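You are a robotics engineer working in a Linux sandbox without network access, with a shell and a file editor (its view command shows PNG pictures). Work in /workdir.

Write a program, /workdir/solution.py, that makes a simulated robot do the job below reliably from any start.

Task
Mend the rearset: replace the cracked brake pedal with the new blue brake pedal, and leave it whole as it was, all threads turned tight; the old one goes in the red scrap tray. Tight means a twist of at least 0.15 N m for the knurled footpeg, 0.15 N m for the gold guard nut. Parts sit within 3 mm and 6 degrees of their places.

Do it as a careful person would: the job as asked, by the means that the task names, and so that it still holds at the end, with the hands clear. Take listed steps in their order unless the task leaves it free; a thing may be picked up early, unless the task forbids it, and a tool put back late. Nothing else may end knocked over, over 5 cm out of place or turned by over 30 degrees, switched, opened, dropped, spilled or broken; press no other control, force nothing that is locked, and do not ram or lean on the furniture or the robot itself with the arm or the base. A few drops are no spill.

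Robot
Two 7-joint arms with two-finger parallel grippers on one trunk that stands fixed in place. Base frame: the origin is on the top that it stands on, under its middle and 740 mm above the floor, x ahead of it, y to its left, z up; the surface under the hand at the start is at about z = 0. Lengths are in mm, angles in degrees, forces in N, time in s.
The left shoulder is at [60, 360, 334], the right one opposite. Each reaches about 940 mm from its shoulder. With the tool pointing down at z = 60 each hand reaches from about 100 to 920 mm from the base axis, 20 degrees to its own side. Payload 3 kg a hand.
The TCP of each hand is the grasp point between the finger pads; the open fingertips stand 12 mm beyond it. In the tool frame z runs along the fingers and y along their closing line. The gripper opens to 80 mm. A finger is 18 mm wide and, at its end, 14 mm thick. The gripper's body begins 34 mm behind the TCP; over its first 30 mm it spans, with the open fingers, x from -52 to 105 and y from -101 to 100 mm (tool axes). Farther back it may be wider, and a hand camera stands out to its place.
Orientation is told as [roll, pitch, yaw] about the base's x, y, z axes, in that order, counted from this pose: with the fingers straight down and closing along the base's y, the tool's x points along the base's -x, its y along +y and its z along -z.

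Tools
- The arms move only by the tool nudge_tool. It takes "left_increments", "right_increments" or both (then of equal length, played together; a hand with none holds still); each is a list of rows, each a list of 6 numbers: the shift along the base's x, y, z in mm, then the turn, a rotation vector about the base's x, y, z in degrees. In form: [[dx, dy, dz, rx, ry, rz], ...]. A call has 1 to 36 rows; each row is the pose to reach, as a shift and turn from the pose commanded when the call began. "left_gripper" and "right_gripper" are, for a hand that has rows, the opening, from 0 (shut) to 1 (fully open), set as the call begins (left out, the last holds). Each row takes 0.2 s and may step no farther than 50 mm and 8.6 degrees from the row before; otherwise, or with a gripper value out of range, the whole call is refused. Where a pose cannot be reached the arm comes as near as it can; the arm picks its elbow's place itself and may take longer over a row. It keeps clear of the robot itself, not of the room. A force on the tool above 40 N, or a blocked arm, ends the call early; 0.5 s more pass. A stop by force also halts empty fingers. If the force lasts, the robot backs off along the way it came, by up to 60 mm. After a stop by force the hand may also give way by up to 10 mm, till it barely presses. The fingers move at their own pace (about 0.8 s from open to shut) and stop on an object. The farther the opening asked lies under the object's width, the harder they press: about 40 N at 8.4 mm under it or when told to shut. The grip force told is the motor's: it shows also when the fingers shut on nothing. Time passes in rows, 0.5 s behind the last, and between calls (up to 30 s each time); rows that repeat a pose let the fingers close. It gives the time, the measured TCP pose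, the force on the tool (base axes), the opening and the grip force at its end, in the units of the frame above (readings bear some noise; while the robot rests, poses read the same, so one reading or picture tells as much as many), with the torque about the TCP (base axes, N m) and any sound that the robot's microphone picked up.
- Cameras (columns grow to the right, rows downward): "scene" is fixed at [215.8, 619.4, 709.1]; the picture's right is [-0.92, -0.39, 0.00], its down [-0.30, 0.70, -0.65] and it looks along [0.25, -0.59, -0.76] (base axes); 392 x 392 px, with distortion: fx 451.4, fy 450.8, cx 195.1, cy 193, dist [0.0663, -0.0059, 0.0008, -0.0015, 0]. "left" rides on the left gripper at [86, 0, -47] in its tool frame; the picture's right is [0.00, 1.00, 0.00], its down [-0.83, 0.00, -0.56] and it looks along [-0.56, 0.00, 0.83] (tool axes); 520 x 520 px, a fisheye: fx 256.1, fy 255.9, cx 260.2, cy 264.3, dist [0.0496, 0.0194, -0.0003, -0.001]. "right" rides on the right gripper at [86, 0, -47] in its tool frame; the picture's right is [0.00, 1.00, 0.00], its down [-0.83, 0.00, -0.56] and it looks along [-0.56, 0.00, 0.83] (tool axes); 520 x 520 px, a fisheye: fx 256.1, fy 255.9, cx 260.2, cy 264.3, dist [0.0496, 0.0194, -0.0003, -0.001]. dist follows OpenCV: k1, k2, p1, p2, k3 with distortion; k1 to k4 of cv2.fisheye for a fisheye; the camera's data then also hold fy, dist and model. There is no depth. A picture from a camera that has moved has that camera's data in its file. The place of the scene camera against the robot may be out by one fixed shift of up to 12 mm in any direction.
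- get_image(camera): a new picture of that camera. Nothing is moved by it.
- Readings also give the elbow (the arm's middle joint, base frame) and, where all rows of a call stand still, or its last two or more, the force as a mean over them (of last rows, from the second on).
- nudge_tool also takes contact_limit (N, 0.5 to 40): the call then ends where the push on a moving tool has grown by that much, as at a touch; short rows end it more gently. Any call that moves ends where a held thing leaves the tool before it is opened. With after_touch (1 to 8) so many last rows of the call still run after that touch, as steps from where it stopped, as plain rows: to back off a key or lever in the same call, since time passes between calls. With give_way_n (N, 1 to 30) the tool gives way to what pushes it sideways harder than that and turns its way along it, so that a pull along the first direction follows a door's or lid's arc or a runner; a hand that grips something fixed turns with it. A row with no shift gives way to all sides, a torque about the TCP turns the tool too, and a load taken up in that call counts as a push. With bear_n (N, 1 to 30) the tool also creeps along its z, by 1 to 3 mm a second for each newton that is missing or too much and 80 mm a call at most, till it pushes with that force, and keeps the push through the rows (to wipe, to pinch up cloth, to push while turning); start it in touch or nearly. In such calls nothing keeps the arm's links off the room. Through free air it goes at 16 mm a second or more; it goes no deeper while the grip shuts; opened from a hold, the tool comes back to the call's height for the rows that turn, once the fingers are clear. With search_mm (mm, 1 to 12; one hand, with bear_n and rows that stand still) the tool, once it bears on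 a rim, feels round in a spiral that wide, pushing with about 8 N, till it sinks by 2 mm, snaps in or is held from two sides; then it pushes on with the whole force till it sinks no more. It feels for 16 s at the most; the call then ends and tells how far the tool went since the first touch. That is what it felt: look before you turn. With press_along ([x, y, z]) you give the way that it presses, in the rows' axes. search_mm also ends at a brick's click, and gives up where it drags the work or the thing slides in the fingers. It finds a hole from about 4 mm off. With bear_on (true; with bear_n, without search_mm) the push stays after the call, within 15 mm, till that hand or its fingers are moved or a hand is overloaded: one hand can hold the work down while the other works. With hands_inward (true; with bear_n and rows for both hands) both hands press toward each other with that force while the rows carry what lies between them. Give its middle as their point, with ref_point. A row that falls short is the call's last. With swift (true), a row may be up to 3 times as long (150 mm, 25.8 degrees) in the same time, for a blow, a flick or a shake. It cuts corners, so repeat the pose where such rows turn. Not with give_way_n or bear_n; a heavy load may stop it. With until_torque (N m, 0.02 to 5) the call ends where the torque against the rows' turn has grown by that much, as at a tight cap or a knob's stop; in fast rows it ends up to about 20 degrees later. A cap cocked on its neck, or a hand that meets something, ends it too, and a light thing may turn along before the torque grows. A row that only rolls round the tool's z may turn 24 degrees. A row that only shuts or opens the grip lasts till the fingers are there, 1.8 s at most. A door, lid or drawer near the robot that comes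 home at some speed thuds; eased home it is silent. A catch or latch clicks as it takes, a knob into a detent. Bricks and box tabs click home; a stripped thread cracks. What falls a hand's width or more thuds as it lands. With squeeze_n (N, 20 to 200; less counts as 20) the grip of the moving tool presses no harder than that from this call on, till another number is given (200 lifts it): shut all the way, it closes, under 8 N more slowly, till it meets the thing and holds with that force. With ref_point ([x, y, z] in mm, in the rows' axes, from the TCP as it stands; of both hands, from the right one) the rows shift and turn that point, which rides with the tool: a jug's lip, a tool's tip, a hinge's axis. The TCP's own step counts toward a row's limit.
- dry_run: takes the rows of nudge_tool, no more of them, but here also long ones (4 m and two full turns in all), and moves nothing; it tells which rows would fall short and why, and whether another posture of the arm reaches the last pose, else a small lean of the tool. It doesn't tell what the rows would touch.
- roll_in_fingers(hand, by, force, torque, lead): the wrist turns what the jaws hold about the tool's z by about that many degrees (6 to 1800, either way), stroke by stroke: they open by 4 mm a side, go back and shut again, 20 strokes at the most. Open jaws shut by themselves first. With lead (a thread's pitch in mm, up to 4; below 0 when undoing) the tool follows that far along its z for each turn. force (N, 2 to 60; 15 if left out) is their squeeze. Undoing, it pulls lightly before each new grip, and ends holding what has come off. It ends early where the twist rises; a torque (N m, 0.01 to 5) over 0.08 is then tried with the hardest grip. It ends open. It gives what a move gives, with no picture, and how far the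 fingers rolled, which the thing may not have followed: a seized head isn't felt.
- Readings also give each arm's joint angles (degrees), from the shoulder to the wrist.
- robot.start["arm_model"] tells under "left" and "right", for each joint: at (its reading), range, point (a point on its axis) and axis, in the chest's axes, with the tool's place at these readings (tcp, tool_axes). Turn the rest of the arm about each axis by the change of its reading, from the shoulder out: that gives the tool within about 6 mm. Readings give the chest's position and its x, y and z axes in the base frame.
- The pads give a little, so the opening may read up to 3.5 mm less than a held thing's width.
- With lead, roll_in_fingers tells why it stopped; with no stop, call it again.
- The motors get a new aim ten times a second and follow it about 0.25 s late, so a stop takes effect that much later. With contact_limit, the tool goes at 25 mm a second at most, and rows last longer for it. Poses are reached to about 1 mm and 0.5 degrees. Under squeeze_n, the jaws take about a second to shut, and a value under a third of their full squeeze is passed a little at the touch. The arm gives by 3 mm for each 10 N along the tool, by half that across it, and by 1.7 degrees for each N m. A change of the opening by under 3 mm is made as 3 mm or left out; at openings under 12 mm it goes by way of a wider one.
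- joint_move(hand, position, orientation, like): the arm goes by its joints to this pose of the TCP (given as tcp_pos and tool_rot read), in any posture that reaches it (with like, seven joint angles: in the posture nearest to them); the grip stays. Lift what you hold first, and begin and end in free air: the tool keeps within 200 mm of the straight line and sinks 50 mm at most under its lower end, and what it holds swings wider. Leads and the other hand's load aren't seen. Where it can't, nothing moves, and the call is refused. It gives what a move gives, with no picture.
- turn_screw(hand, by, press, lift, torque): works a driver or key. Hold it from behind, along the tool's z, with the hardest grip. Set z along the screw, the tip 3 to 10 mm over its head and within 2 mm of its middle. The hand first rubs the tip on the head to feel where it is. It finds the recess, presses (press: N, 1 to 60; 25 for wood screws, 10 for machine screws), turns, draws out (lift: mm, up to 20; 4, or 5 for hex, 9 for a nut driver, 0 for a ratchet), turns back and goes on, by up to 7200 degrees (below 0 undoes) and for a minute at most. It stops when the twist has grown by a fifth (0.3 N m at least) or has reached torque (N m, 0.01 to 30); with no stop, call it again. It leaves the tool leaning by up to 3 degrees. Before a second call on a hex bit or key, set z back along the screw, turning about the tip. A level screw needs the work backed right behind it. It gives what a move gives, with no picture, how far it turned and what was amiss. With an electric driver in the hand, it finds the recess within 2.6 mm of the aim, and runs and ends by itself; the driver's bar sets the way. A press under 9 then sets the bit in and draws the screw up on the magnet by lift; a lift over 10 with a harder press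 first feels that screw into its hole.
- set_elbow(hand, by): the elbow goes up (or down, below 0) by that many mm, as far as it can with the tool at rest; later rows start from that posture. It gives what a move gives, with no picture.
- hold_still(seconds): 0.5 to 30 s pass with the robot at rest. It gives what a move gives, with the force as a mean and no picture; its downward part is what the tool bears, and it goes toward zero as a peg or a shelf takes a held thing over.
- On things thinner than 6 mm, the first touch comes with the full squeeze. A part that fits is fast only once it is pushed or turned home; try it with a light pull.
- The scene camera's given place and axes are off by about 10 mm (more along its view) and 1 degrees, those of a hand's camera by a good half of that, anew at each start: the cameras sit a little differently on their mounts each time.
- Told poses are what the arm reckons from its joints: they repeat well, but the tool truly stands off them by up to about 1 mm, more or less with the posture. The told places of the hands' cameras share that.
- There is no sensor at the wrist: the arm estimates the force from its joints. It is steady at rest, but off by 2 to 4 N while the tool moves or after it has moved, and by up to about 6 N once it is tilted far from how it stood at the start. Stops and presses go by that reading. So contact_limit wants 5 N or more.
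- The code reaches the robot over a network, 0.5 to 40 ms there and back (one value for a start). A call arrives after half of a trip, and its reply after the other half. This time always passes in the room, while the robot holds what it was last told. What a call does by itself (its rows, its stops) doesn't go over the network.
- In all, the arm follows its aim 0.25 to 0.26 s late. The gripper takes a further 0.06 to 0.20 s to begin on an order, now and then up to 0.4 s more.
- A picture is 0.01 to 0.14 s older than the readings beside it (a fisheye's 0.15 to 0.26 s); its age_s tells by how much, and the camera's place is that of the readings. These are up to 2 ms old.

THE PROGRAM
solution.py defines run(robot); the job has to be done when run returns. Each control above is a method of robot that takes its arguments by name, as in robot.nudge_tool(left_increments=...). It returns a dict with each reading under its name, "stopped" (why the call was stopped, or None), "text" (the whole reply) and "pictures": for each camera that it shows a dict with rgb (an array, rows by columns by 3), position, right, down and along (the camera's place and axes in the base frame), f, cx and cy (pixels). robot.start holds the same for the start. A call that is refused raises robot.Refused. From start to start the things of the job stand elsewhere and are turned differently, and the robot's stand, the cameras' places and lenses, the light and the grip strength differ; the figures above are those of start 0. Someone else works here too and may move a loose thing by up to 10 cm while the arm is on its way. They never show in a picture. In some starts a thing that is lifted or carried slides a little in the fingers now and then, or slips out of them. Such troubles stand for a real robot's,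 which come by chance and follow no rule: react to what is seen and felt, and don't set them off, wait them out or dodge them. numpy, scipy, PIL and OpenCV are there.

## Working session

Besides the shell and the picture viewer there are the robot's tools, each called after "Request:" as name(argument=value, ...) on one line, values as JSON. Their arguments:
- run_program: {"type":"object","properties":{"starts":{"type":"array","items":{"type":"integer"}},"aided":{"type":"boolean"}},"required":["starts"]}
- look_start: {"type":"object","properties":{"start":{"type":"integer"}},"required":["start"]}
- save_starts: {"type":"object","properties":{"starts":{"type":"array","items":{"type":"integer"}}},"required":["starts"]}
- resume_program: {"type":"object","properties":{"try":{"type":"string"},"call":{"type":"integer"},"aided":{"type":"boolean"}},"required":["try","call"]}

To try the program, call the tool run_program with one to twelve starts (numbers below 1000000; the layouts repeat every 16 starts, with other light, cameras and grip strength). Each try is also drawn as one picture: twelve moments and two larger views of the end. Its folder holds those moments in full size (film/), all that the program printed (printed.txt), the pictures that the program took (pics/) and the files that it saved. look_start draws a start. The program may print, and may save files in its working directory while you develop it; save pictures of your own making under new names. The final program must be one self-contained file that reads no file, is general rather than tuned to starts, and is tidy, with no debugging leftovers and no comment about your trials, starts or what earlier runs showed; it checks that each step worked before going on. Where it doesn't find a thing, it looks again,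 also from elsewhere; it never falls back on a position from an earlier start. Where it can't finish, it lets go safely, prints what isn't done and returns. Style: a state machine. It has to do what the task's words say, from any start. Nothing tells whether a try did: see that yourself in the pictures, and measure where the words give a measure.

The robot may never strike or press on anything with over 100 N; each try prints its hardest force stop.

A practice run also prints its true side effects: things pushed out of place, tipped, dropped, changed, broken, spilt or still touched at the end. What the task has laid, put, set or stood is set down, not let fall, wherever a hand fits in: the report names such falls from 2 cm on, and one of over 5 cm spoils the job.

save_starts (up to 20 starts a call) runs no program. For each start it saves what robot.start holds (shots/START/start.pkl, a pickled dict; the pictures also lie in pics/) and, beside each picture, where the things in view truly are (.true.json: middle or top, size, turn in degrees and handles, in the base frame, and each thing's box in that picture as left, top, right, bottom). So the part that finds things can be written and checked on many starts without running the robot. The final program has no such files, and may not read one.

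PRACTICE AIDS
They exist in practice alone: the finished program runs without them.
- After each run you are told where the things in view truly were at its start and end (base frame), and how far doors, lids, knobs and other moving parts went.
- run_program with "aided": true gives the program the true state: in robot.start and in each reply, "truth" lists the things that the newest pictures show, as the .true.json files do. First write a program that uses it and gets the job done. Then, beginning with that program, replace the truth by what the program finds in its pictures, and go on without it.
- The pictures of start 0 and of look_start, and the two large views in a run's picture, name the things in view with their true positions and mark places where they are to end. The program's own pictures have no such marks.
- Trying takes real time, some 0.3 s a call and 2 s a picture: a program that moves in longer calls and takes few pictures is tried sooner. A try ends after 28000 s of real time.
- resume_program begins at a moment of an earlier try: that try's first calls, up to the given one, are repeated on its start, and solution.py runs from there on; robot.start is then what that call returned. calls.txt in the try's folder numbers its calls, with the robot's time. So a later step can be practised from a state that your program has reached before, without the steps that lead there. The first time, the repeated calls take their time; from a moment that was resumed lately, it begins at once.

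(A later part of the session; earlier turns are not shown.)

Request:
run_program(starts=[112,113,114,115,116,121,123,125])

```text
start 112: the program ran to its end; ended at 1108 s after 465 calls; force stops 0; side effects: none; picture: runs/050_start112/film.png
truly, at the start (base frame, mm): blue brake pedal middle [283.0, -316.0, 23.0], turned -67.0 degrees; heel guard middle [277.0, -8.0, 64.0], turned -100.0 degrees; knurled footpeg middle [241.0, -54.0, 87.0], turned -100.0 degrees; gold guard nut middle [299.0, 11.0, 66.0], turned -100.0 degrees; gold guard nut middle [296.0, -39.0, 66.0], turned -100.0 degrees; cracked brake pedal middle [230.0, -91.0, 53.0], turned -100.0 degrees; red scrap tray top [342.0, 172.0, 4.0], turned -100.0 degrees; awning degreaser can middle [714.0, 349.0, 107.0], turned -100.0 degrees; awning silicone spray can middle [545.0, -596.0, 107.0], turned -100.0 degrees; rearset leaflet middle [573.0, -127.0, 133.0], turned -107.0 degrees; red scrap tray middle [342.0, 172.0, 15.0], turned -100.0 degrees; steel drip pan middle [542.0, 380.0, 10.0], turned -100.0 degrees; awning copper paste tin middle [426.0, -580.0, 34.0], turned -100.0 degrees; steel drip pan middle [373.0, -565.0, 10.0], turned -100.0 degrees
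truly, at the end (base frame, mm): blue brake pedal middle [229.0, -91.0, 53.0], turned -101.0 degrees; heel guard middle [278.0, -9.0, 64.0], turned -100.0 degrees; knurled footpeg middle [241.0, -54.0, 87.0], turned 3.0 degrees; gold guard nut middle [299.0, 11.0, 66.0], turned -26.0 degrees; gold guard nut middle [296.0, -39.0, 66.0], turned -17.0 degrees; cracked brake pedal middle [344.0, 170.0, 27.0], turned 171.0 degrees; red scrap tray top [342.0, 172.0, 4.0], turned -100.0 degrees; awning silicone spray can middle [545.0, -596.0, 107.0], turned -100.0 degrees; awning copper paste tin middle [426.0, -580.0, 34.0], turned -100.0 degrees; steel drip pan middle [373.0, -565.0, 10.0], turned -100.0 degrees

start 113: the program ran to its end; ended at 1151 s after 689 calls; force stops 0; side effects: none; picture: runs/050_start113/film.png
truly, at the start (base frame, mm): blue brake pedal middle [152.0, -222.0, 23.0], turned 4.0 degrees; heel guard middle [262.0, 86.0, 64.0], turned -98.0 degrees; knurled footpeg middle [228.0, 39.0, 87.0], turned -98.0 degrees; gold guard nut middle [284.0, 106.0, 66.0], turned -98.0 degrees; gold guard nut middle [283.0, 56.0, 66.0], turned -98.0 degrees; cracked brake pedal middle [219.0, 1.0, 53.0], turned -98.0 degrees; red scrap tray top [320.0, 269.0, 4.0], turned -98.0 degrees; rearset leaflet middle [584.0, 71.0, 133.0], turned -96.0 degrees; red scrap tray middle [320.0, 269.0, 15.0], turned -98.0 degrees; awning degreaser can middle [685.0, 461.0, 107.0], turned -98.0 degrees; steel drip pan middle [511.0, 485.0, 10.0], turned -98.0 degrees
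truly, at the end (base frame, mm): blue brake pedal middle [152.0, -222.0, 23.0], turned 4.0 degrees; heel guard middle [462.0, -297.0, 10.0], turned -150.0 degrees; knurled footpeg middle [381.0, -130.0, 40.0], turned -44.0 degrees; gold guard nut middle [381.0, 51.0, 8.0], turned -67.0 degrees; gold guard nut middle [380.0, 111.0, 8.0], turned -52.0 degrees; cracked brake pedal middle [79.0, 155.0, 10.0], turned -138.0 degrees; red scrap tray top [320.0, 269.0, 4.0], turned -98.0 degrees; awning silicone spray can middle [555.0, -490.0, 107.0], turned -98.0 degrees; awning copper paste tin middle [435.0, -479.0, 34.0], turned -98.0 degrees; awning degreaser can middle [685.0, 461.0, 107.0], turned -98.0 degrees
carry: the right arm stopped in row 6 (right hand): the held thing left the tool
shove: no hand can get at the cracked pedal
shove: no hand can get at the cracked pedal
shove: no hand can get at the cracked pedal
shove: no hand can get at the cracked pedal
shove: no hand can get at the cracked pedal
shove: no hand can get at the cracked pedal
shove: no hand can get at the cracked pedal
shove: no hand can get at the cracked pedal
shove: no hand can get at the cracked pedal
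search: the right arm can't reach its aim
shove: no hand can get at the cracked pedal
shove: no hand can get at the cracked pedal
search: the right arm can't reach its aim
shove: no hand can get at the cracked pedal
shove: no hand can get at the cracked pedal
search: the right arm can't reach its aim
shove: no hand can get at the cracked pedal
shove: no hand can get at the cracked pedal
search: the right arm can't reach its aim
shove: no hand can get at the cracked pedal
shove: no hand can get at the cracked pedal
search: the right arm can't reach its aim
shove: no hand can get at the cracked pedal
shove: no hand can get at the cracked pedal
shove: no hand can get at the cracked pedal
shove: no hand can get at the cracked pedal
Not done: cracked pedal to the tray, blue pedal to the jig, heel guard to the jig, guard nut 2 to the jig, guard nut 1 to the jig, footpeg to the jig

start 114: the program ran to its end; ended at 1134 s after 476 calls; force stops 0; side effects: none; picture: runs/050_start114/film.png
truly, at the start (base frame, mm): blue brake pedal middle [314.0, -302.0, 23.0], turned 114.0 degrees; heel guard middle [286.0, 1.0, 64.0], turned -85.0 degrees; knurled footpeg middle [263.0, -52.0, 87.0], turned -85.0 degrees; gold guard nut middle [302.0, 26.0, 66.0], turned -85.0 degrees; gold guard nut middle [313.0, -23.0, 66.0], turned -85.0 degrees; cracked brake pedal middle [262.0, -91.0, 53.0], turned -85.0 degrees; red scrap tray top [301.0, 193.0, 4.0], turned -85.0 degrees; rearset leaflet middle [606.0, 44.0, 133.0], turned -76.0 degrees; awning degreaser can middle [613.0, 462.0, 107.0], turned -85.0 degrees; awning silicone spray can middle [700.0, -494.0, 107.0], turned -85.0 degrees; awning copper paste tin middle [581.0, -510.0, 34.0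], turned -85.0 degrees; steel drip pan middle [526.0, -510.0, 10.0], turned -85.0 degrees; steel drip pan middle [439.0, 446.0, 10.0], turned -85.0 degrees; red scrap tray middle [301.0, 193.0, 15.0], turned -85.0 degrees
truly, at the end (base frame, mm): blue brake pedal middle [262.0, -91.0, 53.0], turned -85.0 degrees; heel guard middle [286.0, 1.0, 64.0], turned -85.0 degrees; knurled footpeg middle [263.0, -52.0, 87.0], turned 16.0 degrees; gold guard nut middle [302.0, 26.0, 66.0], turned -23.0 degrees; gold guard nut middle [313.0, -23.0, 67.0], turned -135.0 degrees; awning copper paste tin middle [581.0, -510.0, 34.0], turned -85.0 degrees; awning silicone spray can middle [700.0, -494.0, 107.0], turned -85.0 degrees; steel drip pan middle [526.0, -510.0, 10.0], turned -85.0 degrees

start 115: the program ran to its end; ended at 1175 s after 486 calls; force stops 0; side effects: none; picture: runs/050_start115/film.png
truly, at the start (base frame, mm): blue brake pedal middle [338.0, -277.0, 23.0], turned -127.0 degrees; heel guard middle [267.0, -5.0, 64.0], turned -91.0 degrees; knurled footpeg middle [239.0, -56.0, 87.0], turned -91.0 degrees; gold guard nut middle [286.0, 17.0, 66.0], turned -91.0 degrees; gold guard nut middle [291.0, -33.0, 66.0], turned -91.0 degrees; cracked brake pedal middle [234.0, -94.0, 53.0], turned -91.0 degrees; red scrap tray top [302.0, 183.0, 4.0], turned -91.0 degrees; rearset leaflet middle [548.0, 3.0, 133.0], turned -87.0 degrees; awning degreaser can middle [641.0, 418.0, 107.0], turned -91.0 degrees; awning silicone spray can middle [627.0, -542.0, 107.0], turned -91.0 degrees; awning copper paste tin middle [507.0, -545.0, 34.0], turned -91.0 degrees; steel drip pan middle [452.0, -539.0, 10.0], turned -91.0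 degrees; steel drip pan middle [466.0, 421.0, 10.0], turned -91.0 degrees
truly, at the end (base frame, mm): blue brake pedal middle [234.0, -94.0, 53.0], turned -91.0 degrees; heel guard middle [267.0, -6.0, 64.0], turned -91.0 degrees; knurled footpeg middle [239.0, -56.0, 87.0], turned 13.0 degrees; gold guard nut middle [286.0, 17.0, 66.0], turned -26.0 degrees; gold guard nut middle [291.0, -33.0, 66.0], turned -84.0 degrees; cracked brake pedal middle [305.0, 183.0, 27.0], turned 0.0 degrees; red scrap tray top [302.0, 183.0, 4.0], turned -91.0 degrees; awning silicone spray can middle [627.0, -542.0, 107.0], turned -91.0 degrees; awning copper paste tin middle [507.0, -545.0, 34.0], turned -91.0 degrees; awning degreaser can middle [641.0, 418.0, 107.0], turned -91.0 degrees; steel drip pan middle [452.0, -539.0, 10.0], turned -91.0 degrees

start 116: the program ran to its end; ended at 726 s after 539 calls; force stops 0; side effects: none; picture: runs/050_start116/film.png
truly, at the start (base frame, mm): blue brake pedal middle [417.0, -222.0, 23.0], turned -100.0 degrees; heel guard middle [270.0, -49.0, 64.0], turned -81.0 degrees; knurled footpeg middle [252.0, -103.0, 87.0], turned -81.0 degrees; gold guard nut middle [285.0, -23.0, 66.0], turned -81.0 degrees; gold guard nut middle [299.0, -71.0, 66.0], turned -81.0 degrees; cracked brake pedal middle [254.0, -142.0, 53.0], turned -81.0 degrees; red scrap tray top [271.0, 143.0, 4.0], turned -81.0 degrees; rearset leaflet middle [613.0, -118.0, 133.0], turned -78.0 degrees; awning degreaser can middle [562.0, 435.0, 107.0], turned -81.0 degrees; awning copper paste tin middle [603.0, -536.0, 34.0], turned -81.0 degrees; awning silicone spray can middle [720.0, -512.0, 107.0], turned -81.0 degrees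; steel drip pan middle [548.0, -541.0, 10.0], turned -81.0 degrees; red scrap tray middle [271.0, 143.0, 15.0], turned -81.0 degrees; steel drip pan middle [390.0, 406.0, 10.0], turned -81.0 degrees
truly, at the end (base frame, mm): blue brake pedal middle [417.0, -222.0, 23.0], turned -100.0 degrees; heel guard middle [270.0, -49.0, 64.0], turned -81.0 degrees; knurled footpeg middle [440.0, 70.0, 40.0], turned 39.0 degrees; gold guard nut middle [420.0, 229.0, 8.0], turned 8.0 degrees; gold guard nut middle [400.0, -71.0, 8.0], turned 173.0 degrees; cracked brake pedal middle [254.0, -142.0, 53.0], turned -80.0 degrees; red scrap tray top [271.0, 143.0, 4.0], turned -81.0 degrees; awning degreaser can middle [562.0, 435.0, 107.0], turned -81.0 degrees; awning copper paste tin middle [603.0, -536.0, 34.0], turned -81.0 degrees; awning silicone spray can middle [720.0, -512.0, 107.0], turned -81.0 degrees; steel drip pan middle [548.0, -541.0, 10.0], turned -81.0 degrees
ecover: it found no way there; nothing moved
recover: it found no way there; nothing moved
recover: it found no way there; nothing moved
recover: it found no way there; nothing moved
recover: it found no way there; nothing moved
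recover: it found no way there; nothing moved
recover: it found no way there; nothing moved
recover: it found no way there; nothing moved
recover: it found no way there; nothing moved
recover: it found no way there; nothing moved
recover: it found no way there; nothing moved
recover: it found no way there; nothing moved
recover: it found no way there; nothing moved
recover: it found no way there; nothing moved
recover: it found no way there; nothing moved
recover: it found no way there; nothing moved
recover: it found no way there; nothing moved
recover: it found no way there; nothing moved
recover: it found no way there; nothing moved
recover: it found no way there; nothing moved
recover: it found no way there; nothing moved
recover: it found no way there; nothing moved
recover: it found no way there; nothing moved
recover: it found no way there; nothing moved
recover: it found no way there; nothing moved
recover: it found no way there; nothing moved
recover: it found no way there; nothing moved
recover: it found no way there; nothing moved
recover: it found no way there; nothing moved
recover: it found no way there; nothing moved
recover: it found no way there; nothing moved
recover: it found no way there; nothing moved
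recover: it found no way there; nothing moved
recover: it found no way there; nothing moved
recover: it found no way there; nothing moved
recover: it found no way there; nothing moved
recover: it found no way there; nothing moved
recover: it found no way there; nothing moved
recover: it found no way there; nothing moved
recover: it found no way there; nothing moved
recover: it found no way there; nothing moved
recover: it found no way there; nothing moved
recover: it found no way there; nothing moved
recover: it found no way there; nothing moved
recover: it found no way there; nothing moved
recover: it found no way there; nothing moved
recover: it found no way there; nothing moved
recover: it found no way there; nothing moved
recover: it found no way there; nothing moved
recover: it found no way there; nothing moved
Not done: guard nut 2 to the table, heel guard to the table, cracked pedal to the tray, blue pedal to the jig, heel guard to the jig, guard nut 2 to the jig, guard nut 1 to the jig, footpeg to the jig

start 121: the program ran to its end; ended at 1149 s after 497 calls; force stops 0; side effects: none; picture: runs/050_start121/film.png
truly, at the start (base frame, mm): blue brake pedal middle [258.0, -330.0, 23.0], turned 71.0 degrees; heel guard middle [214.0, -89.0, 64.0], turned -102.0 degrees; knurled footpeg middle [176.0, -133.0, 87.0], turned -102.0 degrees; gold guard nut middle [237.0, -70.0, 66.0], turned -102.0 degrees; gold guard nut middle [232.0, -120.0, 66.0], turned -102.0 degrees; cracked brake pedal middle [164.0, -170.0, 53.0], turned -102.0 degrees; red scrap tray top [285.0, 90.0, 4.0], turned -102.0 degrees; rearset leaflet middle [503.0, -306.0, 133.0], turned -98.0 degrees; awning silicone spray can middle [463.0, -684.0, 107.0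], turned -102.0 degrees; awning copper paste tin middle [345.0, -664.0, 34.0], turned -102.0 degrees; steel drip pan middle [292.0, -648.0, 10.0], turned -102.0 degrees
truly, at the end (base frame, mm): blue brake pedal middle [164.0, -170.0, 53.0], turned -103.0 degrees; heel guard middle [214.0, -88.0, 64.0], turned -102.0 degrees; knurled footpeg middle [176.0, -133.0, 87.0], turned 4.0 degrees; gold guard nut middle [237.0, -70.0, 66.0], turned -36.0 degrees; gold guard nut middle [232.0, -120.0, 67.0], turned -26.0 degrees; cracked brake pedal middle [285.0, 89.0, 27.0], turned 169.0 degrees; red scrap tray top [285.0, 90.0, 4.0], turned -102.0 degrees; awning silicone spray can middle [463.0, -684.0, 107.0], turned -102.0 degrees; awning copper paste tin middle [345.0, -664.0, 34.0], turned -102.0 degrees; steel drip pan middle [292.0, -648.0, 10.0], turned -102.0 degrees

start 123: the program ran to its end; ended at 1192 s after 497 calls; force stops 0; side effects: none; picture: runs/050_start123/film.png
truly, at the start (base frame, mm): blue brake pedal middle [358.0, -211.0, 23.0], turned -67.0 degrees; heel guard middle [252.0, 19.0, 64.0], turned -91.0 degrees; knurled footpeg middle [223.0, -32.0, 87.0], turned -91.0 degrees; gold guard nut middle [271.0, 41.0, 66.0], turned -91.0 degrees; gold guard nut middle [276.0, -9.0, 66.0], turned -91.0 degrees; cracked brake pedal middle [218.0, -70.0, 53.0], turned -91.0 degrees; red scrap tray top [289.0, 207.0, 4.0], turned -91.0 degrees; awning degreaser can middle [629.0, 439.0, 107.0], turned -91.0 degrees; rearset leaflet middle [558.0, 3.0, 133.0], turned -89.0 degrees; awning silicone spray can middle [607.0, -520.0, 107.0], turned -91.0 degrees; steel drip pan middle [454.0, 443.0, 10.0], turned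 -91.0 degrees; awning copper paste tin middle [487.0, -523.0, 34.0], turned -91.0 degrees; steel drip pan middle [432.0, -516.0, 10.0], turned -91.0 degrees
truly, at the end (base frame, mm): blue brake pedal middle [218.0, -70.0, 53.0], turned -92.0 degrees; heel guard middle [252.0, 19.0, 64.0], turned -91.0 degrees; knurled footpeg middle [223.0, -32.0, 87.0], turned 12.0 degrees; gold guard nut middle [271.0, 41.0, 66.0], turned -43.0 degrees; gold guard nut middle [276.0, -9.0, 66.0], turned 117.0 degrees; cracked brake pedal middle [289.0, 207.0, 27.0], turned 180.0 degrees; red scrap tray top [289.0, 207.0, 4.0], turned -91.0 degrees; awning silicone spray can middle [607.0, -520.0, 107.0], turned -91.0 degrees; awning copper paste tin middle [487.0, -523.0, 34.0], turned -91.0 degrees; steel drip pan middle [432.0, -516.0, 10.0], turned -91.0 degrees

start 125: the program ran to its end; ended at 1156 s after 488 calls; force stops 0; side effects: none; picture: runs/050_start125/film.png
truly, at the start (base frame, mm): blue brake pedal middle [285.0, -322.0, 23.0], turned 112.0 degrees; heel guard middle [213.0, -20.0, 64.0], turned -101.0 degrees; knurled footpeg middle [176.0, -65.0, 87.0], turned -101.0 degrees; gold guard nut middle [235.0, 0.0, 66.0], turned -101.0 degrees; gold guard nut middle [232.0, -51.0, 66.0], turned -101.0 degrees; cracked brake pedal middle [164.0, -102.0, 53.0], turned -101.0 degrees; red scrap tray top [280.0, 160.0, 4.0], turned -101.0 degrees; awning silicone spray can middle [474.0, -610.0, 107.0], turned -101.0 degrees; rearset leaflet middle [532.0, -142.0, 133.0], turned -103.0 degrees; awning degreaser can middle [654.0, 333.0, 107.0], turned -101.0 degrees; awning copper paste tin middle [355.0, -592.0, 34.0],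 turned -101.0 degrees; steel drip pan middle [302.0, -577.0, 10.0], turned -101.0 degrees; red scrap tray middle [280.0, 160.0, 15.0], turned -101.0 degrees; steel drip pan middle [482.0, 366.0, 10.0], turned -101.0 degrees
truly, at the end (base frame, mm): blue brake pedal middle [164.0, -102.0, 53.0], turned -101.0 degrees; heel guard middle [213.0, -19.0, 64.0], turned -101.0 degrees; knurled footpeg middle [176.0, -65.0, 87.0], turned 1.0 degrees; gold guard nut middle [235.0, 0.0, 66.0], turned -49.0 degrees; gold guard nut middle [232.0, -51.0, 66.0], turned -27.0 degrees; cracked brake pedal middle [277.0, 144.0, 27.0], turned 170.0 degrees; red scrap tray top [280.0, 160.0, 4.0], turned -101.0 degrees; awning silicone spray can middle [474.0, -610.0, 107.0], turned -101.0 degrees; awning copper paste tin middle [355.0, -592.0, 34.0], turned -101.0 degrees; steel drip pan middle [302.0, -577.0, 10.0], turned -101.0 degrees
grasp: the left arm can't reach its aim
```

```bash
cd /workdir && cat src/a_geometry.py src/b_things.py src/d_arm.py
```

```text
"""Mend the rearset: swap the cracked brake pedal for the blue one.

The hand cameras are calibrated on the jig. Footpeg, nuts and heel guard are taken off and
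parked on free table, the old pedal is laid in the scrap tray, and all is built up again
round the new pedal. The footpeg comes off first and goes on last, as it stands in the way
of a hand that turns the nuts.

Lengths are in mm, angles in degrees. The "hand frame" has its origin at the TCP and is
parallel to the base frame when the tool's roll, pitch and yaw are zero.
"""
import contextlib
import enum
import functools
import itertools
import math

import cv2
import numpy as np
from scipy.optimize import least_squares
from scipy.spatial.transform import Rotation


class Trouble(Exception):
    """A step did not go as it should."""


class OutOfReach(Trouble):
    """The hand has stopped short of its aim without touching anything."""


# ---------------------------------------------------------------------------- geometry

def first(items):
    return items[0]


def wrap(angle):
    return (angle + 180.0) % 360.0 - 180.0


def ramp(value, zero, one):
    return np.clip((value - zero) / (one - zero), 0, 1)


class Pose:
    """A rigid transform."""

    def __init__(self, p, R):
        self.p, self.R = np.array(p, float), R

    @staticmethod
    def at(x=0.0, y=0.0, z=0.0, roll=0.0, pitch=0.0, yaw=0.0):
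        return Pose([x, y, z], Rotation.from_euler("xyz", [roll, pitch, yaw], degrees=True).as_matrix())

    def __call__(self, points):
        return np.asarray(points, float) @ self.R.T + self.p

    def __mul__(self, other):
        return Pose(self(other.p), self.R @ other.R)

    def inverse(self):
        return Pose(-self.p @ self.R, self.R.T)

    def moved(self, step):
        """Shifted by step[:3] and turned about its own origin by the rotation vector step[3:]."""
        return Pose(self.p + step[:3], Rotation.from_rotvec(step[3:], degrees=True).as_matrix() @ self.R)

    def shifted(self, x=0.0, y=0.0, z=0.0):
        return Pose(self.p + [x, y, z], self.R)

    @property
    def angles(self):
        return Rotation.from_matrix(self.R).as_euler("xyz", degrees=True)

    @property
    def yaw(self):
        return math.degrees(math.atan2(self.R[1, 0], self.R[0, 0]))

    @property
    def tilt(self):
        return math.degrees(math.acos(np.clip(self.R[2, 2], -1, 1)))


def headings(stance=Pose.at(), step=6):
    """The stance turned about the upright, all the way round."""
    return [Pose.at(yaw=yaw) * stance for yaw in range(0, 360, step)]


class Prism:
    """An upright prism; its outline runs anticlockwise round the circles (x, y, radius).

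    colour names the class of pixels that it shows as (None: any edge will do). Shiny sides
    mirror what is round them, so only the rim of the face in view is trusted for fine work.
    """

    def __init__(self, circles, z0, z1, colour=None, shiny=False, step=1.5):
        self.z0, self.z1, self.colour, self.shiny, self.step = z0, z1, colour, shiny, step
        circles = np.array(circles, float)
        if len(circles) == 1:
            starts, ends = [0.0], [2 * math.pi]
        else:
            dx, dy, dr = (np.roll(circles, -1, 0) - circles).T
            ends = np.arctan2(dy, dx) - np.arccos(-dr / np.hypot(dx, dy))
            starts = np.roll(ends, 1)
            ends = starts + (ends - starts) % (2 * math.pi)
        arcs = []
        for (x, y, radius), start, end in zip(circles, starts, ends):
            t = np.linspace(start, end, 64)
            arcs.append(np.c_[x + radius * np.cos(t), y + radius * np.sin(t)])
        line = np.vstack(arcs + [arcs[0][:1]])
        run = np.r_[0, np.cumsum(np.linalg.norm(np.diff(line, axis=0), axis=1))]
        t = np.linspace(0, run[-1], max(24, int(run[-1] / step)), endpoint=False)
        self.ring = np.c_[np.interp(t, run, line[:, 0]), np.interp(t, run, line[:, 1])]
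        along = np.roll(self.ring, -1, 0) - np.roll(self.ring, 1, 0)
        self.along = np.c_[along / np.linalg.norm(along, axis=1)[:, None], np.zeros(len(t))]
        self.outward = np.cross(self.along, [0, 0, 1.0])

    def level(self, z):
        return np.c_[self.ring, np.full(len(self.ring), z)]

    def corners(self):
        return np.vstack([self.level(self.z0), self.level(self.z1)])

    def silhouette(self, eye, fine=False):
        """Points of the outline as seen from eye, with their tangents and outward normals."""
        up = np.array([0, 0, 1.0])
        facing = ((eye - self.level(0)) * self.outward).sum(1) > 0
        top, bottom = facing != (eye[2] > self.z1), facing != (eye[2] < self.z0)
        if fine and self.shiny and not self.z0 < eye[2] < self.z1:
            sight = self.level(self.z1) - eye
            narrow = np.abs((sight * self.outward).sum(1) / sight[:, 2]) * (self.z1 - self.z0) < 0.4
            rim, none = ~facing | narrow, np.zeros_like(facing)
            top, bottom = (rim, none) if eye[2] > self.z1 else (none, rim)
            facing = none
        points = [self.level(self.z1)[top], self.level(self.z0)[bottom]]
        tangents = [self.along[top], self.along[bottom]]
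        outward = [self.outward[top] + up, self.outward[bottom] - up]
        heights = np.arange(self.z0 + self.step, self.z1 - self.step / 2, self.step)
        for i in np.flatnonzero(facing != np.roll(facing, 1)):
            points.append(np.r_[self.ring[i], 0] + heights[:, None] * up)
            tangents.append(np.tile(up, (len(heights), 1)))
            outward.append(np.tile(self.outward[i], (len(heights), 1)))
        points, tangents, outward = np.vstack(points), np.vstack(tangents), np.vstack(outward)
        normals = np.cross(tangents, points - eye)
        normals *= (np.sign((normals * outward).sum(1)) / np.linalg.norm(normals, axis=1))[:, None]
        return points, tangents, normals


def disc(x, y, radius, z0, z1, colour=None, **kind):
    return Prism([(x, y, radius)], z0, z1, colour, **kind)


def slab(x0, x1, y0, y1, z0, z1, colour=None, radius=2.0, **kind):
    corners = [(x1 - radius, y0 + radius), (x1 - radius, y1 - radius),
               (x0 + radius, y1 - radius), (x0 + radius, y0 + radius)]
    return Prism([(x, y, radius) for x, y in corners], z0, z1, colour, **kind)


def block_points(x0, x1, y0, y1, z, step=9.0):
    """A grid of points over a level rectangle."""
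    xs = np.linspace(x0, x1, math.ceil(abs(x1 - x0) / step) + 1)
    ys = np.linspace(y0, y1, math.ceil(abs(y1 - y0) / step) + 1)
    return np.array([(x, y, z) for x in xs for y in ys])


def corners_of(prisms):
    return np.vstack([prism.corners()[::3] for prism in prisms])


# ---------------------------------------------------------------------------- the things
# The jig's frame: origin on the table under the pedal's pivot, x along the fitted pedal.

STUDS = ((-74.0, 46.0), (-24.0, 52.0))
PLATE = slab(-110.2, 110.2, -58.1, 102.1, 2.1, 5.9, "navy", step=4)
PLATE_BOLTS = [disc(x, y, 4.4, 10.9, 11.1, "steel") for x in (-99.3, 99.3) for y in (-47.15, 91.15)]
BRACKET_BOLTS = [disc(6.1, 66.1, 5.6, 34.4, 34.6, "steel"), disc(50.25, 75.1, 5.6, 34.4, 34.6, "steel")]
FITTED_NUTS = [disc(x, y, 11, 63.5, 72.9, "gold", step=2) for x, y in STUDS]
BRACKET = Prism([(50.3, 75.1, 15), (-74, 46, 15), (-74, 0, 15), (0, 0, 22)], 0, 36)
JIG_BODY = [PLATE, *PLATE_BOLTS, BRACKET, slab(-82, -16, -8, 60, 0, 55), slab(-57, -35, 15, 85, 0, 55),
            disc(0, 0, 8, 0, 61), *(disc(x, y, 4, 0, 70) for x, y in STUDS)]
WALL = [slab(-900, 900, 570, 600, 0, 900, step=30)]
TRAY = [slab(-75, 75, -115, 115, 7, 30, "red", radius=14, step=4)]
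TRAY_FLOOR = 4.0
TRAY_BODY = [slab(-75, 75, -115, 115, 0, TRAY_FLOOR), slab(-75, -65, -115, 115, 0, 30), slab(65, 75, -115, 115, 0, 30),
             slab(-75, 75, -115, -105, 0, 30), slab(-75, 75, 105, 115, 0, 30)]
ROBOT_BODY = [disc(0, 0, 62, 0, 900, step=8), *(disc(60, y, 78, 0, 420, step=8) for y in (-360, 360)),
              *(Prism([(60, y, 80), (88, y + 85, 20), (-80, y + 85, 20), (-80, y - 85, 20), (88, y - 85, 20)], 0, 100)
                for y in (-360, 360))]

PALM = np.vstack([block_points(-32, 32, -104, 104, 34), block_points(-105, 0, -28, 28, 32),
                  block_points(0, 52, -50, 50, 50)])
HAND = np.vstack([PALM + [0, 0, z] for z in range(0, 80, 22)])
WRIST = np.vstack([disc(x, 0, radius, 0, 0, step=15).level(z) for x, radius, z0, z1
                   in ((0, 45, 60, 150), (0, 65, 150, 270), (88, 80, 170, 270)) for z in range(z0, z1, 20)])
JAW_ROOM, TURNING_ROOM = 18.0, 12.0
LEANS = (0, 15, -20, 42, 30, 50)


def finger_points(opening):
    """Points under the fingers, in the hand frame."""
    return np.vstack([block_points(-9, 9, side * opening / 2, side * (opening / 2 + out), z, step=4)
                      for side in (1, -1) for out, z in ((14, -12), (45, 10))])


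class Grip:
    """The hand's pose in a part's frame, what the shut jaws read, and the stance that the part is set down in.

    A wide grip spans a plate and has only its thin edge between the fingertips. So the hand
    stays level, goes right down to the table and squeezes gently.
    """

    def __init__(self, hand, width, stance=Pose.at(), cost=0):
        self.hand, self.width, self.stance, self.cost = hand, width, stance, cost
        self.fingers, self.wide = finger_points(min(80, width + JAW_ROOM)), width > 60


def all_round(x, y, z, width):
    return [Grip(Pose.at(x, y, z, yaw=yaw), width) for yaw in range(0, 360, 15)]


class Part:
    """A loose part. Its frame has the origin on its underside, below the place to grip.

    shape: what the cameras look for; rests: shape and stances for each way that it can lie, upright first.
    body: what the hand keeps clear of; gap: the room that it wants round it on the table.
    grips: those that serve on the jig; pinches: where else it can be held, to shift it or to stand it up.
    tipping: the tilt from which it falls back on its foot; leaning: how far the hand may lean to get it there.
    cell: the grain at which it is looked for.
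    seat: its place in the jig's frame; entry: the height of its underside where it meets its stud.
    hover: by how much the hand stays above the grip on the seated part, to turn clear of its neighbours.
    probes: the offsets (x, y, yaw) at which it is offered to its studs.
    snug: the height above its seat from which it may bind on them and is pushed home.
    place: "jig", "table", "tray", "hand", "lost", or "astray" where it is found but has to be put straight.
    """
    pitch, thread, hover, snug = 0.0, 0.0, 0.0, 0.0
    gap, cell, tipping, leaning = 60.0, 2.5, 12.0, 60.0
    probes = [(0, 0, 0), (0, 0, 0)]

    def __init__(self, name, seat):
        self.name, self.seat = name, seat
        self.pose, self.place, self.known_grips = None, "jig", {}
        self.corners = corners_of(self.body)
        self.height, self.middle = self.corners[:, 2].max(), (self.corners.min(0) + self.corners.max(0)) / 2

    def handles(self):
        """The places where the part, as it lies, can be held."""
        return self.pose(np.unique([pinch.hand.p * [1, 1, 0] for pinch in self.pinches], axis=0))

    def crowds(self, other):
        apart = self.pose(self.corners)[:, None, :2] - other.pose(other.corners)[:, :2]
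        return np.linalg.norm(apart, axis=2).min() < 0.6 * self.gap

    def lowest(self, pose):
        return pose(self.corners)[:, 2].min()

    def resting(self, pose):
        """The stance that has the attitude of pose."""
        return Pose([0, 0, pose.p[2] - self.lowest(pose)], pose.R)

    def settled(self, planned, met):
        """The hand's pose once the jaws have shut; their grooves centre what is round."""
        return Pose([*planned.p[:2], met.p[2]], met.R)

    def grips_at(self, pose):
        """The grips that get the part on from pose, and those that only shift it."""
        attitude = tuple(pose.R[2].round(2))
        if attitude not in self.known_grips:
            self.known_grips[attitude] = self.pinch_grips(pose)
        raising, shifting = self.known_grips[attitude]
        return (self.grips, raising) if pose.tilt < 30 else (raising, shifting)

    def pinch_grips(self, pose):
        """All ways to pinch the part at pose: those by which it can be stood up, and the others."""
        raising, shifting = [], []
        for pinch, lean, back in itertools.product(self.pinches, LEANS, (0, 7)):
            x, y, z = (pose * pinch.hand).R[:, 1]
            roll, yaw = math.degrees(math.atan2(z, math.hypot(x, y))), math.degrees(math.atan2(-x, y))
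            if abs(roll) > 32:
                continue
            roll = 0 if pinch.wide and abs(roll) < 18 else roll
            hand = Pose.at(*pose(pinch.hand.p), roll=roll, yaw=yaw) * Pose.at(pitch=lean)
            hand = pose.inverse() * hand.shifted(z=max(back, self.lowest(pose) + 1.5 - hand(pinch.fingers)[:, 2].min()))
            ahead, _, up = hand.inverse()(self.corners).T
            off_the_pads = np.abs(hand.inverse()(pinch.hand.p)).max() > 8.5
            if off_the_pads or up[np.abs(ahead + 25) < 85].max() > 32:
                continue
            stance, cost = self.best_stance(hand, finger_points(pinch.width)), pinch.cost + 8 * abs(roll) + 25 * back
            if self.gains(pose, stance):
                raising.append(Grip(hand, pinch.width, stance, cost + 8 * (abs(lean) if pose.tilt < 30 else 0) + 2 * stance.tilt))
            else:
                shifting.append(Grip(hand, pinch.width, self.resting(pose), cost + 8 * abs(lean)))
        return raising, shifting

    def gains(self, pose, stance):
        """Whether the part, taken at pose and let go in stance, is the better for it."""
        return stance.tilt < min(self.tipping, pose.tilt + 1)

    def best_stance(self, held, fingers):
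        """The most upright stance in which a leaning hand, at held in the part's frame, can set the part down."""
        upright = math.degrees(math.atan2(-held.R[2, 0], held.R[2, 2]))
        for lean in np.linspace(np.clip(upright, -50, self.leaning), 0, 30):
            hand = Pose.at(pitch=lean)
            pose = hand * held.inverse()
            floor = min(self.lowest(pose), hand(fingers)[:, 2].min())
            if hand(PALM)[:, 2].min() > floor + 6:
                break
        return Pose([0, 0, pose.p[2] - floor], pose.R)


class Footpeg(Part):
    shape = [disc(0, 0, 12.5, 72.8, 78.6, "black")]
    rests = [(shape, [Pose.at()]),
             ([disc(0, 0, 12.3, 0, 71.5, "grey", step=2)] + shape, headings(Pose.at(z=12.3, pitch=90)))]
    body, gap, cell = [disc(0, 0, 12.5, 0, 80)], 160.0, 2.0
    grips, tipping = all_round(0, 0, 56, 23.0), 2.5
    pinches = [pinch for z in (66, 52, 36, 20) for pinch in all_round(0, 0, z, 23.0)]
    entry, pitch, thread, torque = 61.0, 1.5, 7.0, 0.3


class Nut(Part):
    shape = [disc(0, 0, 11, 4.5, 13.9, "gold"), disc(0, 0, 8.25, 0.3, 4.5, "gold")]
    rests = [(shape, [Pose.at()]), (shape, headings(Pose.at(z=7, pitch=58), 10)),
             (shape, headings(Pose.at(z=10.8, pitch=90), 10)), (shape, [Pose.at(z=14, pitch=180)])]
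    body, cell = [disc(0, 0, 11, 4.5, 14.5), disc(0, 0, 8.25, 0, 4.5)], 1.5
    grips, tipping = all_round(0, 0, 13.5, 20.5), 28.0
    pinches = (all_round(0, 0, 8, 20.5) + all_round(0, 0, 12, 20.5)
               + [Grip(Pose.at(z=7, roll=roll), 13.5, cost=100) for roll in (90, -90)])
    entry, pitch, thread, torque, hover = 70.0, 1.0, 6.2, 0.25, 3.0

    def gains(self, pose, stance):
        """One that is upside down is first laid on its side."""
        return super().gains(pose, stance) or (pose.tilt > 150 and stance.tilt < 112)


class Guard(Part):
    outline = [(-11.7, 46.4, 16.8), (-11.9, -1.5, 11.7), (12.2, -3.5, 11.7), (40.8, 51.0, 13.1)]
    shape = [Prism(outline, 0, 4.5, "grey", shiny=True),
             disc(-10, 43, 3.4, 4.4, 4.5, step=0.5), disc(40, 49, 3.4, 4.4, 4.5, step=0.5)]
    rests = [(shape, headings()), (shape, headings(Pose.at(z=19.8, roll=-166)))]
    body, tipping, leaning = [Prism(outline, 0, 5), slab(-16, 16, -6, 6, 5, 19)], 80.0, 72.0
    grips = [Grip(Pose.at(z=19, yaw=yaw), 11.3) for yaw in (0, 180)]
    pinches = (grips + [Grip(Pose.at(z=19, yaw=yaw), 11.3, cost=200) for yaw in (-28, 28, 152, 208)]
               + [Grip(Pose.at(5.8, 36.7, 2, yaw=yaw), 72.5) for yaw in (61, 241)])
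    entry, snug, probes = 70.0, 10.0, [(0, 0, 0), (0.8, 0, 0), (-0.8, 0, 0), (0, 0.8, 0), (0, -0.8, 0)]

    def settled(self, planned, met):
        """The pads square up its flat fin."""
        square = 180 * round(planned.yaw / 180)
        return Pose.at(met.p[0], 0, met.p[2], *met.angles[:2], square) if abs(planned.yaw - square) < 45 else met


def pedal_shape(colour):
    knee, toe = (60.3, -15.9, 7.4), (123.0, -7.7, 8.7)
    return [Prism([(-46, 6, 8.9), (0, 0, 13.1)], 0, 12, colour, shiny=True),
            Prism([(0, 0, 15.0), knee], 0, 12, colour, shiny=True),
            Prism([knee, toe], 0, 12, colour, shiny=True),
            disc(0, 0, 14.8, 0, 14.3, colour, shiny=True),
            disc(*toe[:2], 6.8, 12, 45.4, colour, shiny=True),
            disc(-46, 6, 3.4, 11.9, 12, step=0.5)]


class Pedal(Part):
    body, gap = pedal_shape(None)[:5], 100.0
    grips = [Grip(Pose.at(z=14, yaw=yaw), 29.3) for yaw in (-8, 172)]
    pinches = grips + all_round(123.0, -7.7, 36, 14.7)
    entry, snug, probes = 48.0, 15.0, [(0, 0, 0), (0, 0, 1.2), (0, 0, -1.2), (0, 0, 0)]

    def __init__(self, name, colour):
        super().__init__(name, Pose.at(z=31))
        self.shape = pedal_shape(colour)
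        sides = [Pose.at(), Pose.at(roll=90, pitch=-7.9), Pose.at(roll=-90, pitch=6.5)]
        self.rests = [(self.shape, headings(self.resting(side))) for side in sides]


# ---------------------------------------------------------------------------- moving

class Arm:
    """One arm with its gripper and camera.

    here and all aims are (x, y, z, roll, pitch, yaw), with a yaw that runs on past half a
    turn as the wrist does. Twist is the yaw counted from the middle of the wrist's range.
    """
    NEAR, FAR, KEEP_OFF, HIGH = 328.0, 770.0, 215.0, 430.0
    DRAWN_IN, UPRIGHT = 450.0, 580.0  # the radii, high up, for swinging round and for an upright upper arm
    TWIST, STROKE = 145.0, 220.0
    PULL = 6.0  # by how much the hand draws at a part to see whether it is off its thread

    def __init__(self, robot, name):
        self.robot, self.name, self.side = robot, name, 1 if name == "left" else -1
        self.shoulder, self.other_shoulder = np.array([[60.0, 360.0 * self.side], [60.0, -360.0 * self.side]])
        self.mount, self.jig, self.resting, self.pace = Pose.at(), None, False, 40.0
        self.here = self.opening = self.joints = None
        self.read(robot.start)

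    def read(self, reply):
        position, angles = reply[f"{self.name}_tcp_pos"], reply[f"{self.name}_tool_rot"]
        self.joints, self.opening = reply[f"{self.name}_joint angles"], reply[f"{self.name}_opening"]
        rough = self.polar(position)[1] + self.side * self.joints[6]
        self.here = np.r_[position, angles[:2], rough + wrap(angles[2] - rough)]
        return reply

    @property
    def pose(self):
        return Pose.at(*self.here)

    def polar(self, point):
        x, y = point[0] - self.shoulder[0], point[1] - self.shoulder[1]
        return math.hypot(x, y), math.degrees(math.atan2(y, x))

    def apart(self, point):
        return np.linalg.norm(point[:2] - self.other_shoulder)

    def mid_yaw(self, point):
        return self.polar(point)[1] - 45 * self.side

    def twist(self, pose):
        return wrap(pose.yaw - self.mid_yaw(pose.p))

    def twisted(self, point, twist):
        """The pose of an upright hand at point."""
        return Pose.at(*point, yaw=self.mid_yaw(point) + twist)

    def aim(self, pose):
        return np.r_[pose.p, pose.angles[:2], self.mid_yaw(pose.p) + self.twist(pose)]

    def strain(self, pose):
        """How hard pose is to reach: 0 with ease, infinite where it can't be."""
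        wrist = pose([0, 0, 200])
        radius, twist = self.polar(wrist)[0], abs(self.twist(pose))
        apart = min(self.apart(wrist), self.apart(pose.p) + 85)
        if not self.NEAR <= radius <= self.FAR or twist > self.TWIST or apart < self.KEEP_OFF:
            return math.inf
        pointing_back = max(0, radius - self.polar(pose.p)[0])
        return 4 * max(0, 360 - radius, radius - 720, 270 - apart) + max(0, twist - 100) + pointing_back

    def palm_points(self, pose):
        """Points under the hand. Where it leans, its side and the wrist, which juts out to the shoulder, come low too."""
        if pose.tilt < 20:
            return PALM
        x, y, _ = pose.inverse()([*self.shoulder, 0])
        return np.vstack([HAND, Pose.at(yaw=math.degrees(math.atan2(y, x)))(WRIST)])

    def ceiling(self, point):
        """How high the hand gets above point before the arm is stretched or meets the other shoulder."""
        stretched = 89 + math.sqrt(max(0, 805 ** 2 - self.polar(point)[0] ** 2))
        return min(self.HIGH, max(250, stretched), 180 + 4 * max(0, self.apart(point) - 270))

    def capped(self, aim):
        return np.r_[aim[:2], min(aim[2], self.ceiling(aim)), aim[3:]]

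    def within_reach(self, pose):
        """The nearest pose that an upright hand can take."""
        place = pose.p[:2]
        for centre, near, far in ((self.other_shoulder, self.KEEP_OFF + 10, 2000), (self.shoulder, self.NEAR + 5, self.FAR)):
            radius = np.linalg.norm(place - centre)
            place = centre + (place - centre) * np.clip(radius, near, far) / radius
        return self.twisted([*place, pose.p[2]], np.clip(self.twist(pose), -self.TWIST, self.TWIST))

    def route(self, start, end, step=40.0, turn=7.5):
        """Aims from start to end, on an arc round the shoulder."""
        a, b = np.r_[self.polar(start), start[2:]], np.r_[self.polar(end), end[2:]]
        length = math.hypot(b[0] - a[0], math.radians(b[1] - a[1]) * max(a[0], b[0]), b[2] - a[2])
        count = max(1, math.ceil(length / step), math.ceil(np.abs(b[3:] - a[3:]).sum() / turn))
        aims = np.linspace(a, b, count + 1)[1:]
        bearing = np.radians(aims[:, 1])
        aims[:, :2] = self.shoulder + aims[:, :1] * np.c_[np.cos(bearing), np.sin(bearing)]
        return aims

    def through(self, stations, step):
        return np.vstack([self.route(a, b, step) for a, b in zip([self.here, *stations], stations)])

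    def rows(self, aims):
        """Rows count from the measured pose, so each call also takes out the error left by the last."""
        origin, poses = self.pose, [Pose.at(*aim) for aim in aims]
        return {f"{self.name}_increments": [
            np.r_[pose.p - origin.p, Rotation.from_matrix(pose.R @ origin.R.T).as_rotvec(degrees=True)].tolist()
            for pose in poses]}

    def play(self, aims, **options):
        self.resting = False
        return self.read(self.robot.nudge_tool(**self.rows(aims), **options))["stopped"] or ""

    def play_freely(self, aims):
        """An arm that has once run into something goes slowly from then on."""
        stop = self.play([*aims, aims[-1]])
        if stop:
            self.pace = 10.0 if "force" in stop else self.pace
            raise Trouble(f"the {self.name} arm {stop.split(';')[0]}")
        if np.linalg.norm(self.here - aims[-1]) > 15:
            raise OutOfReach(f"the {self.name} arm can't reach its aim")

    def go(self, aim, step=math.inf):
        """A level or upright move through free air, kept under the arm's ceiling."""
        step = min(step, self.pace)
        for _ in range(3):
            level = self.route(self.at_height(aim[2]), aim, step)
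            aims = self.through([self.capped(each) for each in level], step + 2)
            for row in range(0, len(aims), 22):
                self.play_freely(aims[row:row + 22])
            if np.linalg.norm(self.here - aims[-1]) < 2.5:
                return
        raise OutOfReach(f"the {self.name} arm falls short of its aim")

    def at_height(self, z):
        return np.r_[self.here[:2], z, self.here[3:]]

    def feel(self, aim, step, limit=6.0):
        """A slow move that ends at a touch. Tells whether there was one."""
        stop = self.play(self.route(self.here, aim, max(step, abs(aim[2] - self.here[2]) / 33)), contact_limit=limit)
        if "left the tool" in stop:
            raise Trouble(f"what the {self.name} hand held has slipped out")
        return bool(stop)

    def lower(self, pose, near, beyond, limit=6.0):
        """Feels its way down: briskly to near above pose, then slowly to beyond under it."""
        return (self.feel(self.aim(pose.shifted(z=near)), 4.0, limit=9.0)
                or self.feel(self.aim(pose.shifted(z=-beyond)), 1.1, limit))

    def feel_for_hole(self):
        """Circles with a light push. Tells whether what is held now sits over a stud."""
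        return "held from two sides" in self.play([self.here] * 5, bear_n=14, search_mm=4)

    def jaws(self, opening, gently=False):
        if abs(opening - self.opening) > 1.5:
            self.play([self.here], squeeze_n=20 if gently else 200, **{f"{self.name}_gripper": min(1.0, opening / 80)})

    def stroke_start(self, point, way):
        """Where a stroke begins that does a thread up (way 1) or undoes it (-1)."""
        return self.twisted(point, way * self.STROKE / 2)

    def wind_back(self, pose):
        aim = self.aim(pose)
        self.play_freely(self.route(self.here, np.r_[self.here[:5], aim[5]], turn=16))
        self.go(aim)

    def undo(self):
        """Undoes what is held by one stroke, then draws at it. Tells whether it came up."""
        start, end = self.here, self.here + [0, 0, 0, 0, 0, self.STROKE]
        drawn = [end + [0, 0, share * self.PULL, 0, 0, 0] for share in (0, 0.5, 1, 1)]
        self.play_freely([*self.route(start, end, turn=12), *drawn])
        return self.here[2] > start[2] + 0.6 * self.PULL

    def roll(self, angle, pitch, **options):
        """Rolls what is between the jaws through one stroke. Returns why it stopped, and the turns made."""
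        reply = self.read(self.robot.roll_in_fingers(hand=self.name, by=angle, force=35,
                                                     lead=math.copysign(pitch, angle), **options))
        return reply["stopped"] or "", abs(reply.get("fingers rolled", 0)) / 360

    def pause(self, seconds=0.5):
        self.read(self.robot.hold_still(seconds=seconds))

    def look(self):
        self.pause()
        return View(self.robot.get_image(camera=self.name)["pictures"][self.name], self.mount)

    def aloft(self, radius, bearing):
        """The aim high up at this radius and bearing from the shoulder."""
        return self.aim(Pose.at(*self.shoulder, self.HIGH, yaw=bearing) * Pose.at(radius))

    def raise_elbow(self):
        self.read(self.robot.set_elbow(hand=self.name, by=300))

    def tangled(self):
        """Whether the shoulder has wound up or the wrist has flipped."""
        swing, _, roll, _, _, bend, _ = self.joints
        return abs(swing) > 155 or abs(roll) > 95 or bend < 0

    def untangle(self):
        """Brings back the usual posture. Over mid-table and with the upper arm upright, that swings the hand least."""
        if not self.tangled():
            return
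        aim = self.aloft(self.UPRIGHT, -45 * self.side)
        with contextlib.suppress(OutOfReach):
            self.go(self.at_height(self.HIGH))
            self.go(aim)
        self.raise_elbow()
        stop = self.read(self.robot.joint_move(hand=self.name, position=aim[:3].tolist(), orientation=aim[3:].tolist(),
                                               like=[45, 0, 0, 100, 0, 80, 0]))["stopped"]
        if stop:
            raise Trouble(f"the {self.name} arm {stop.split(';')[0]}")

    def rest(self):
        """Up, drawn in, and round to the arm's own side."""
        if not self.resting:
            self.untangle()
            self.go(self.at_height(self.HIGH))
            self.go(self.aloft(self.DRAWN_IN, self.polar(self.here)[1]))
            self.untangle()
            self.go(self.aloft(self.DRAWN_IN, 35 * self.side))
            self.resting = True

    def get_ready(self):
        if self.resting:
            self.go(self.aloft(self.DRAWN_IN, -45 * self.side))
            self.raise_elbow()
        self.untangle()
```

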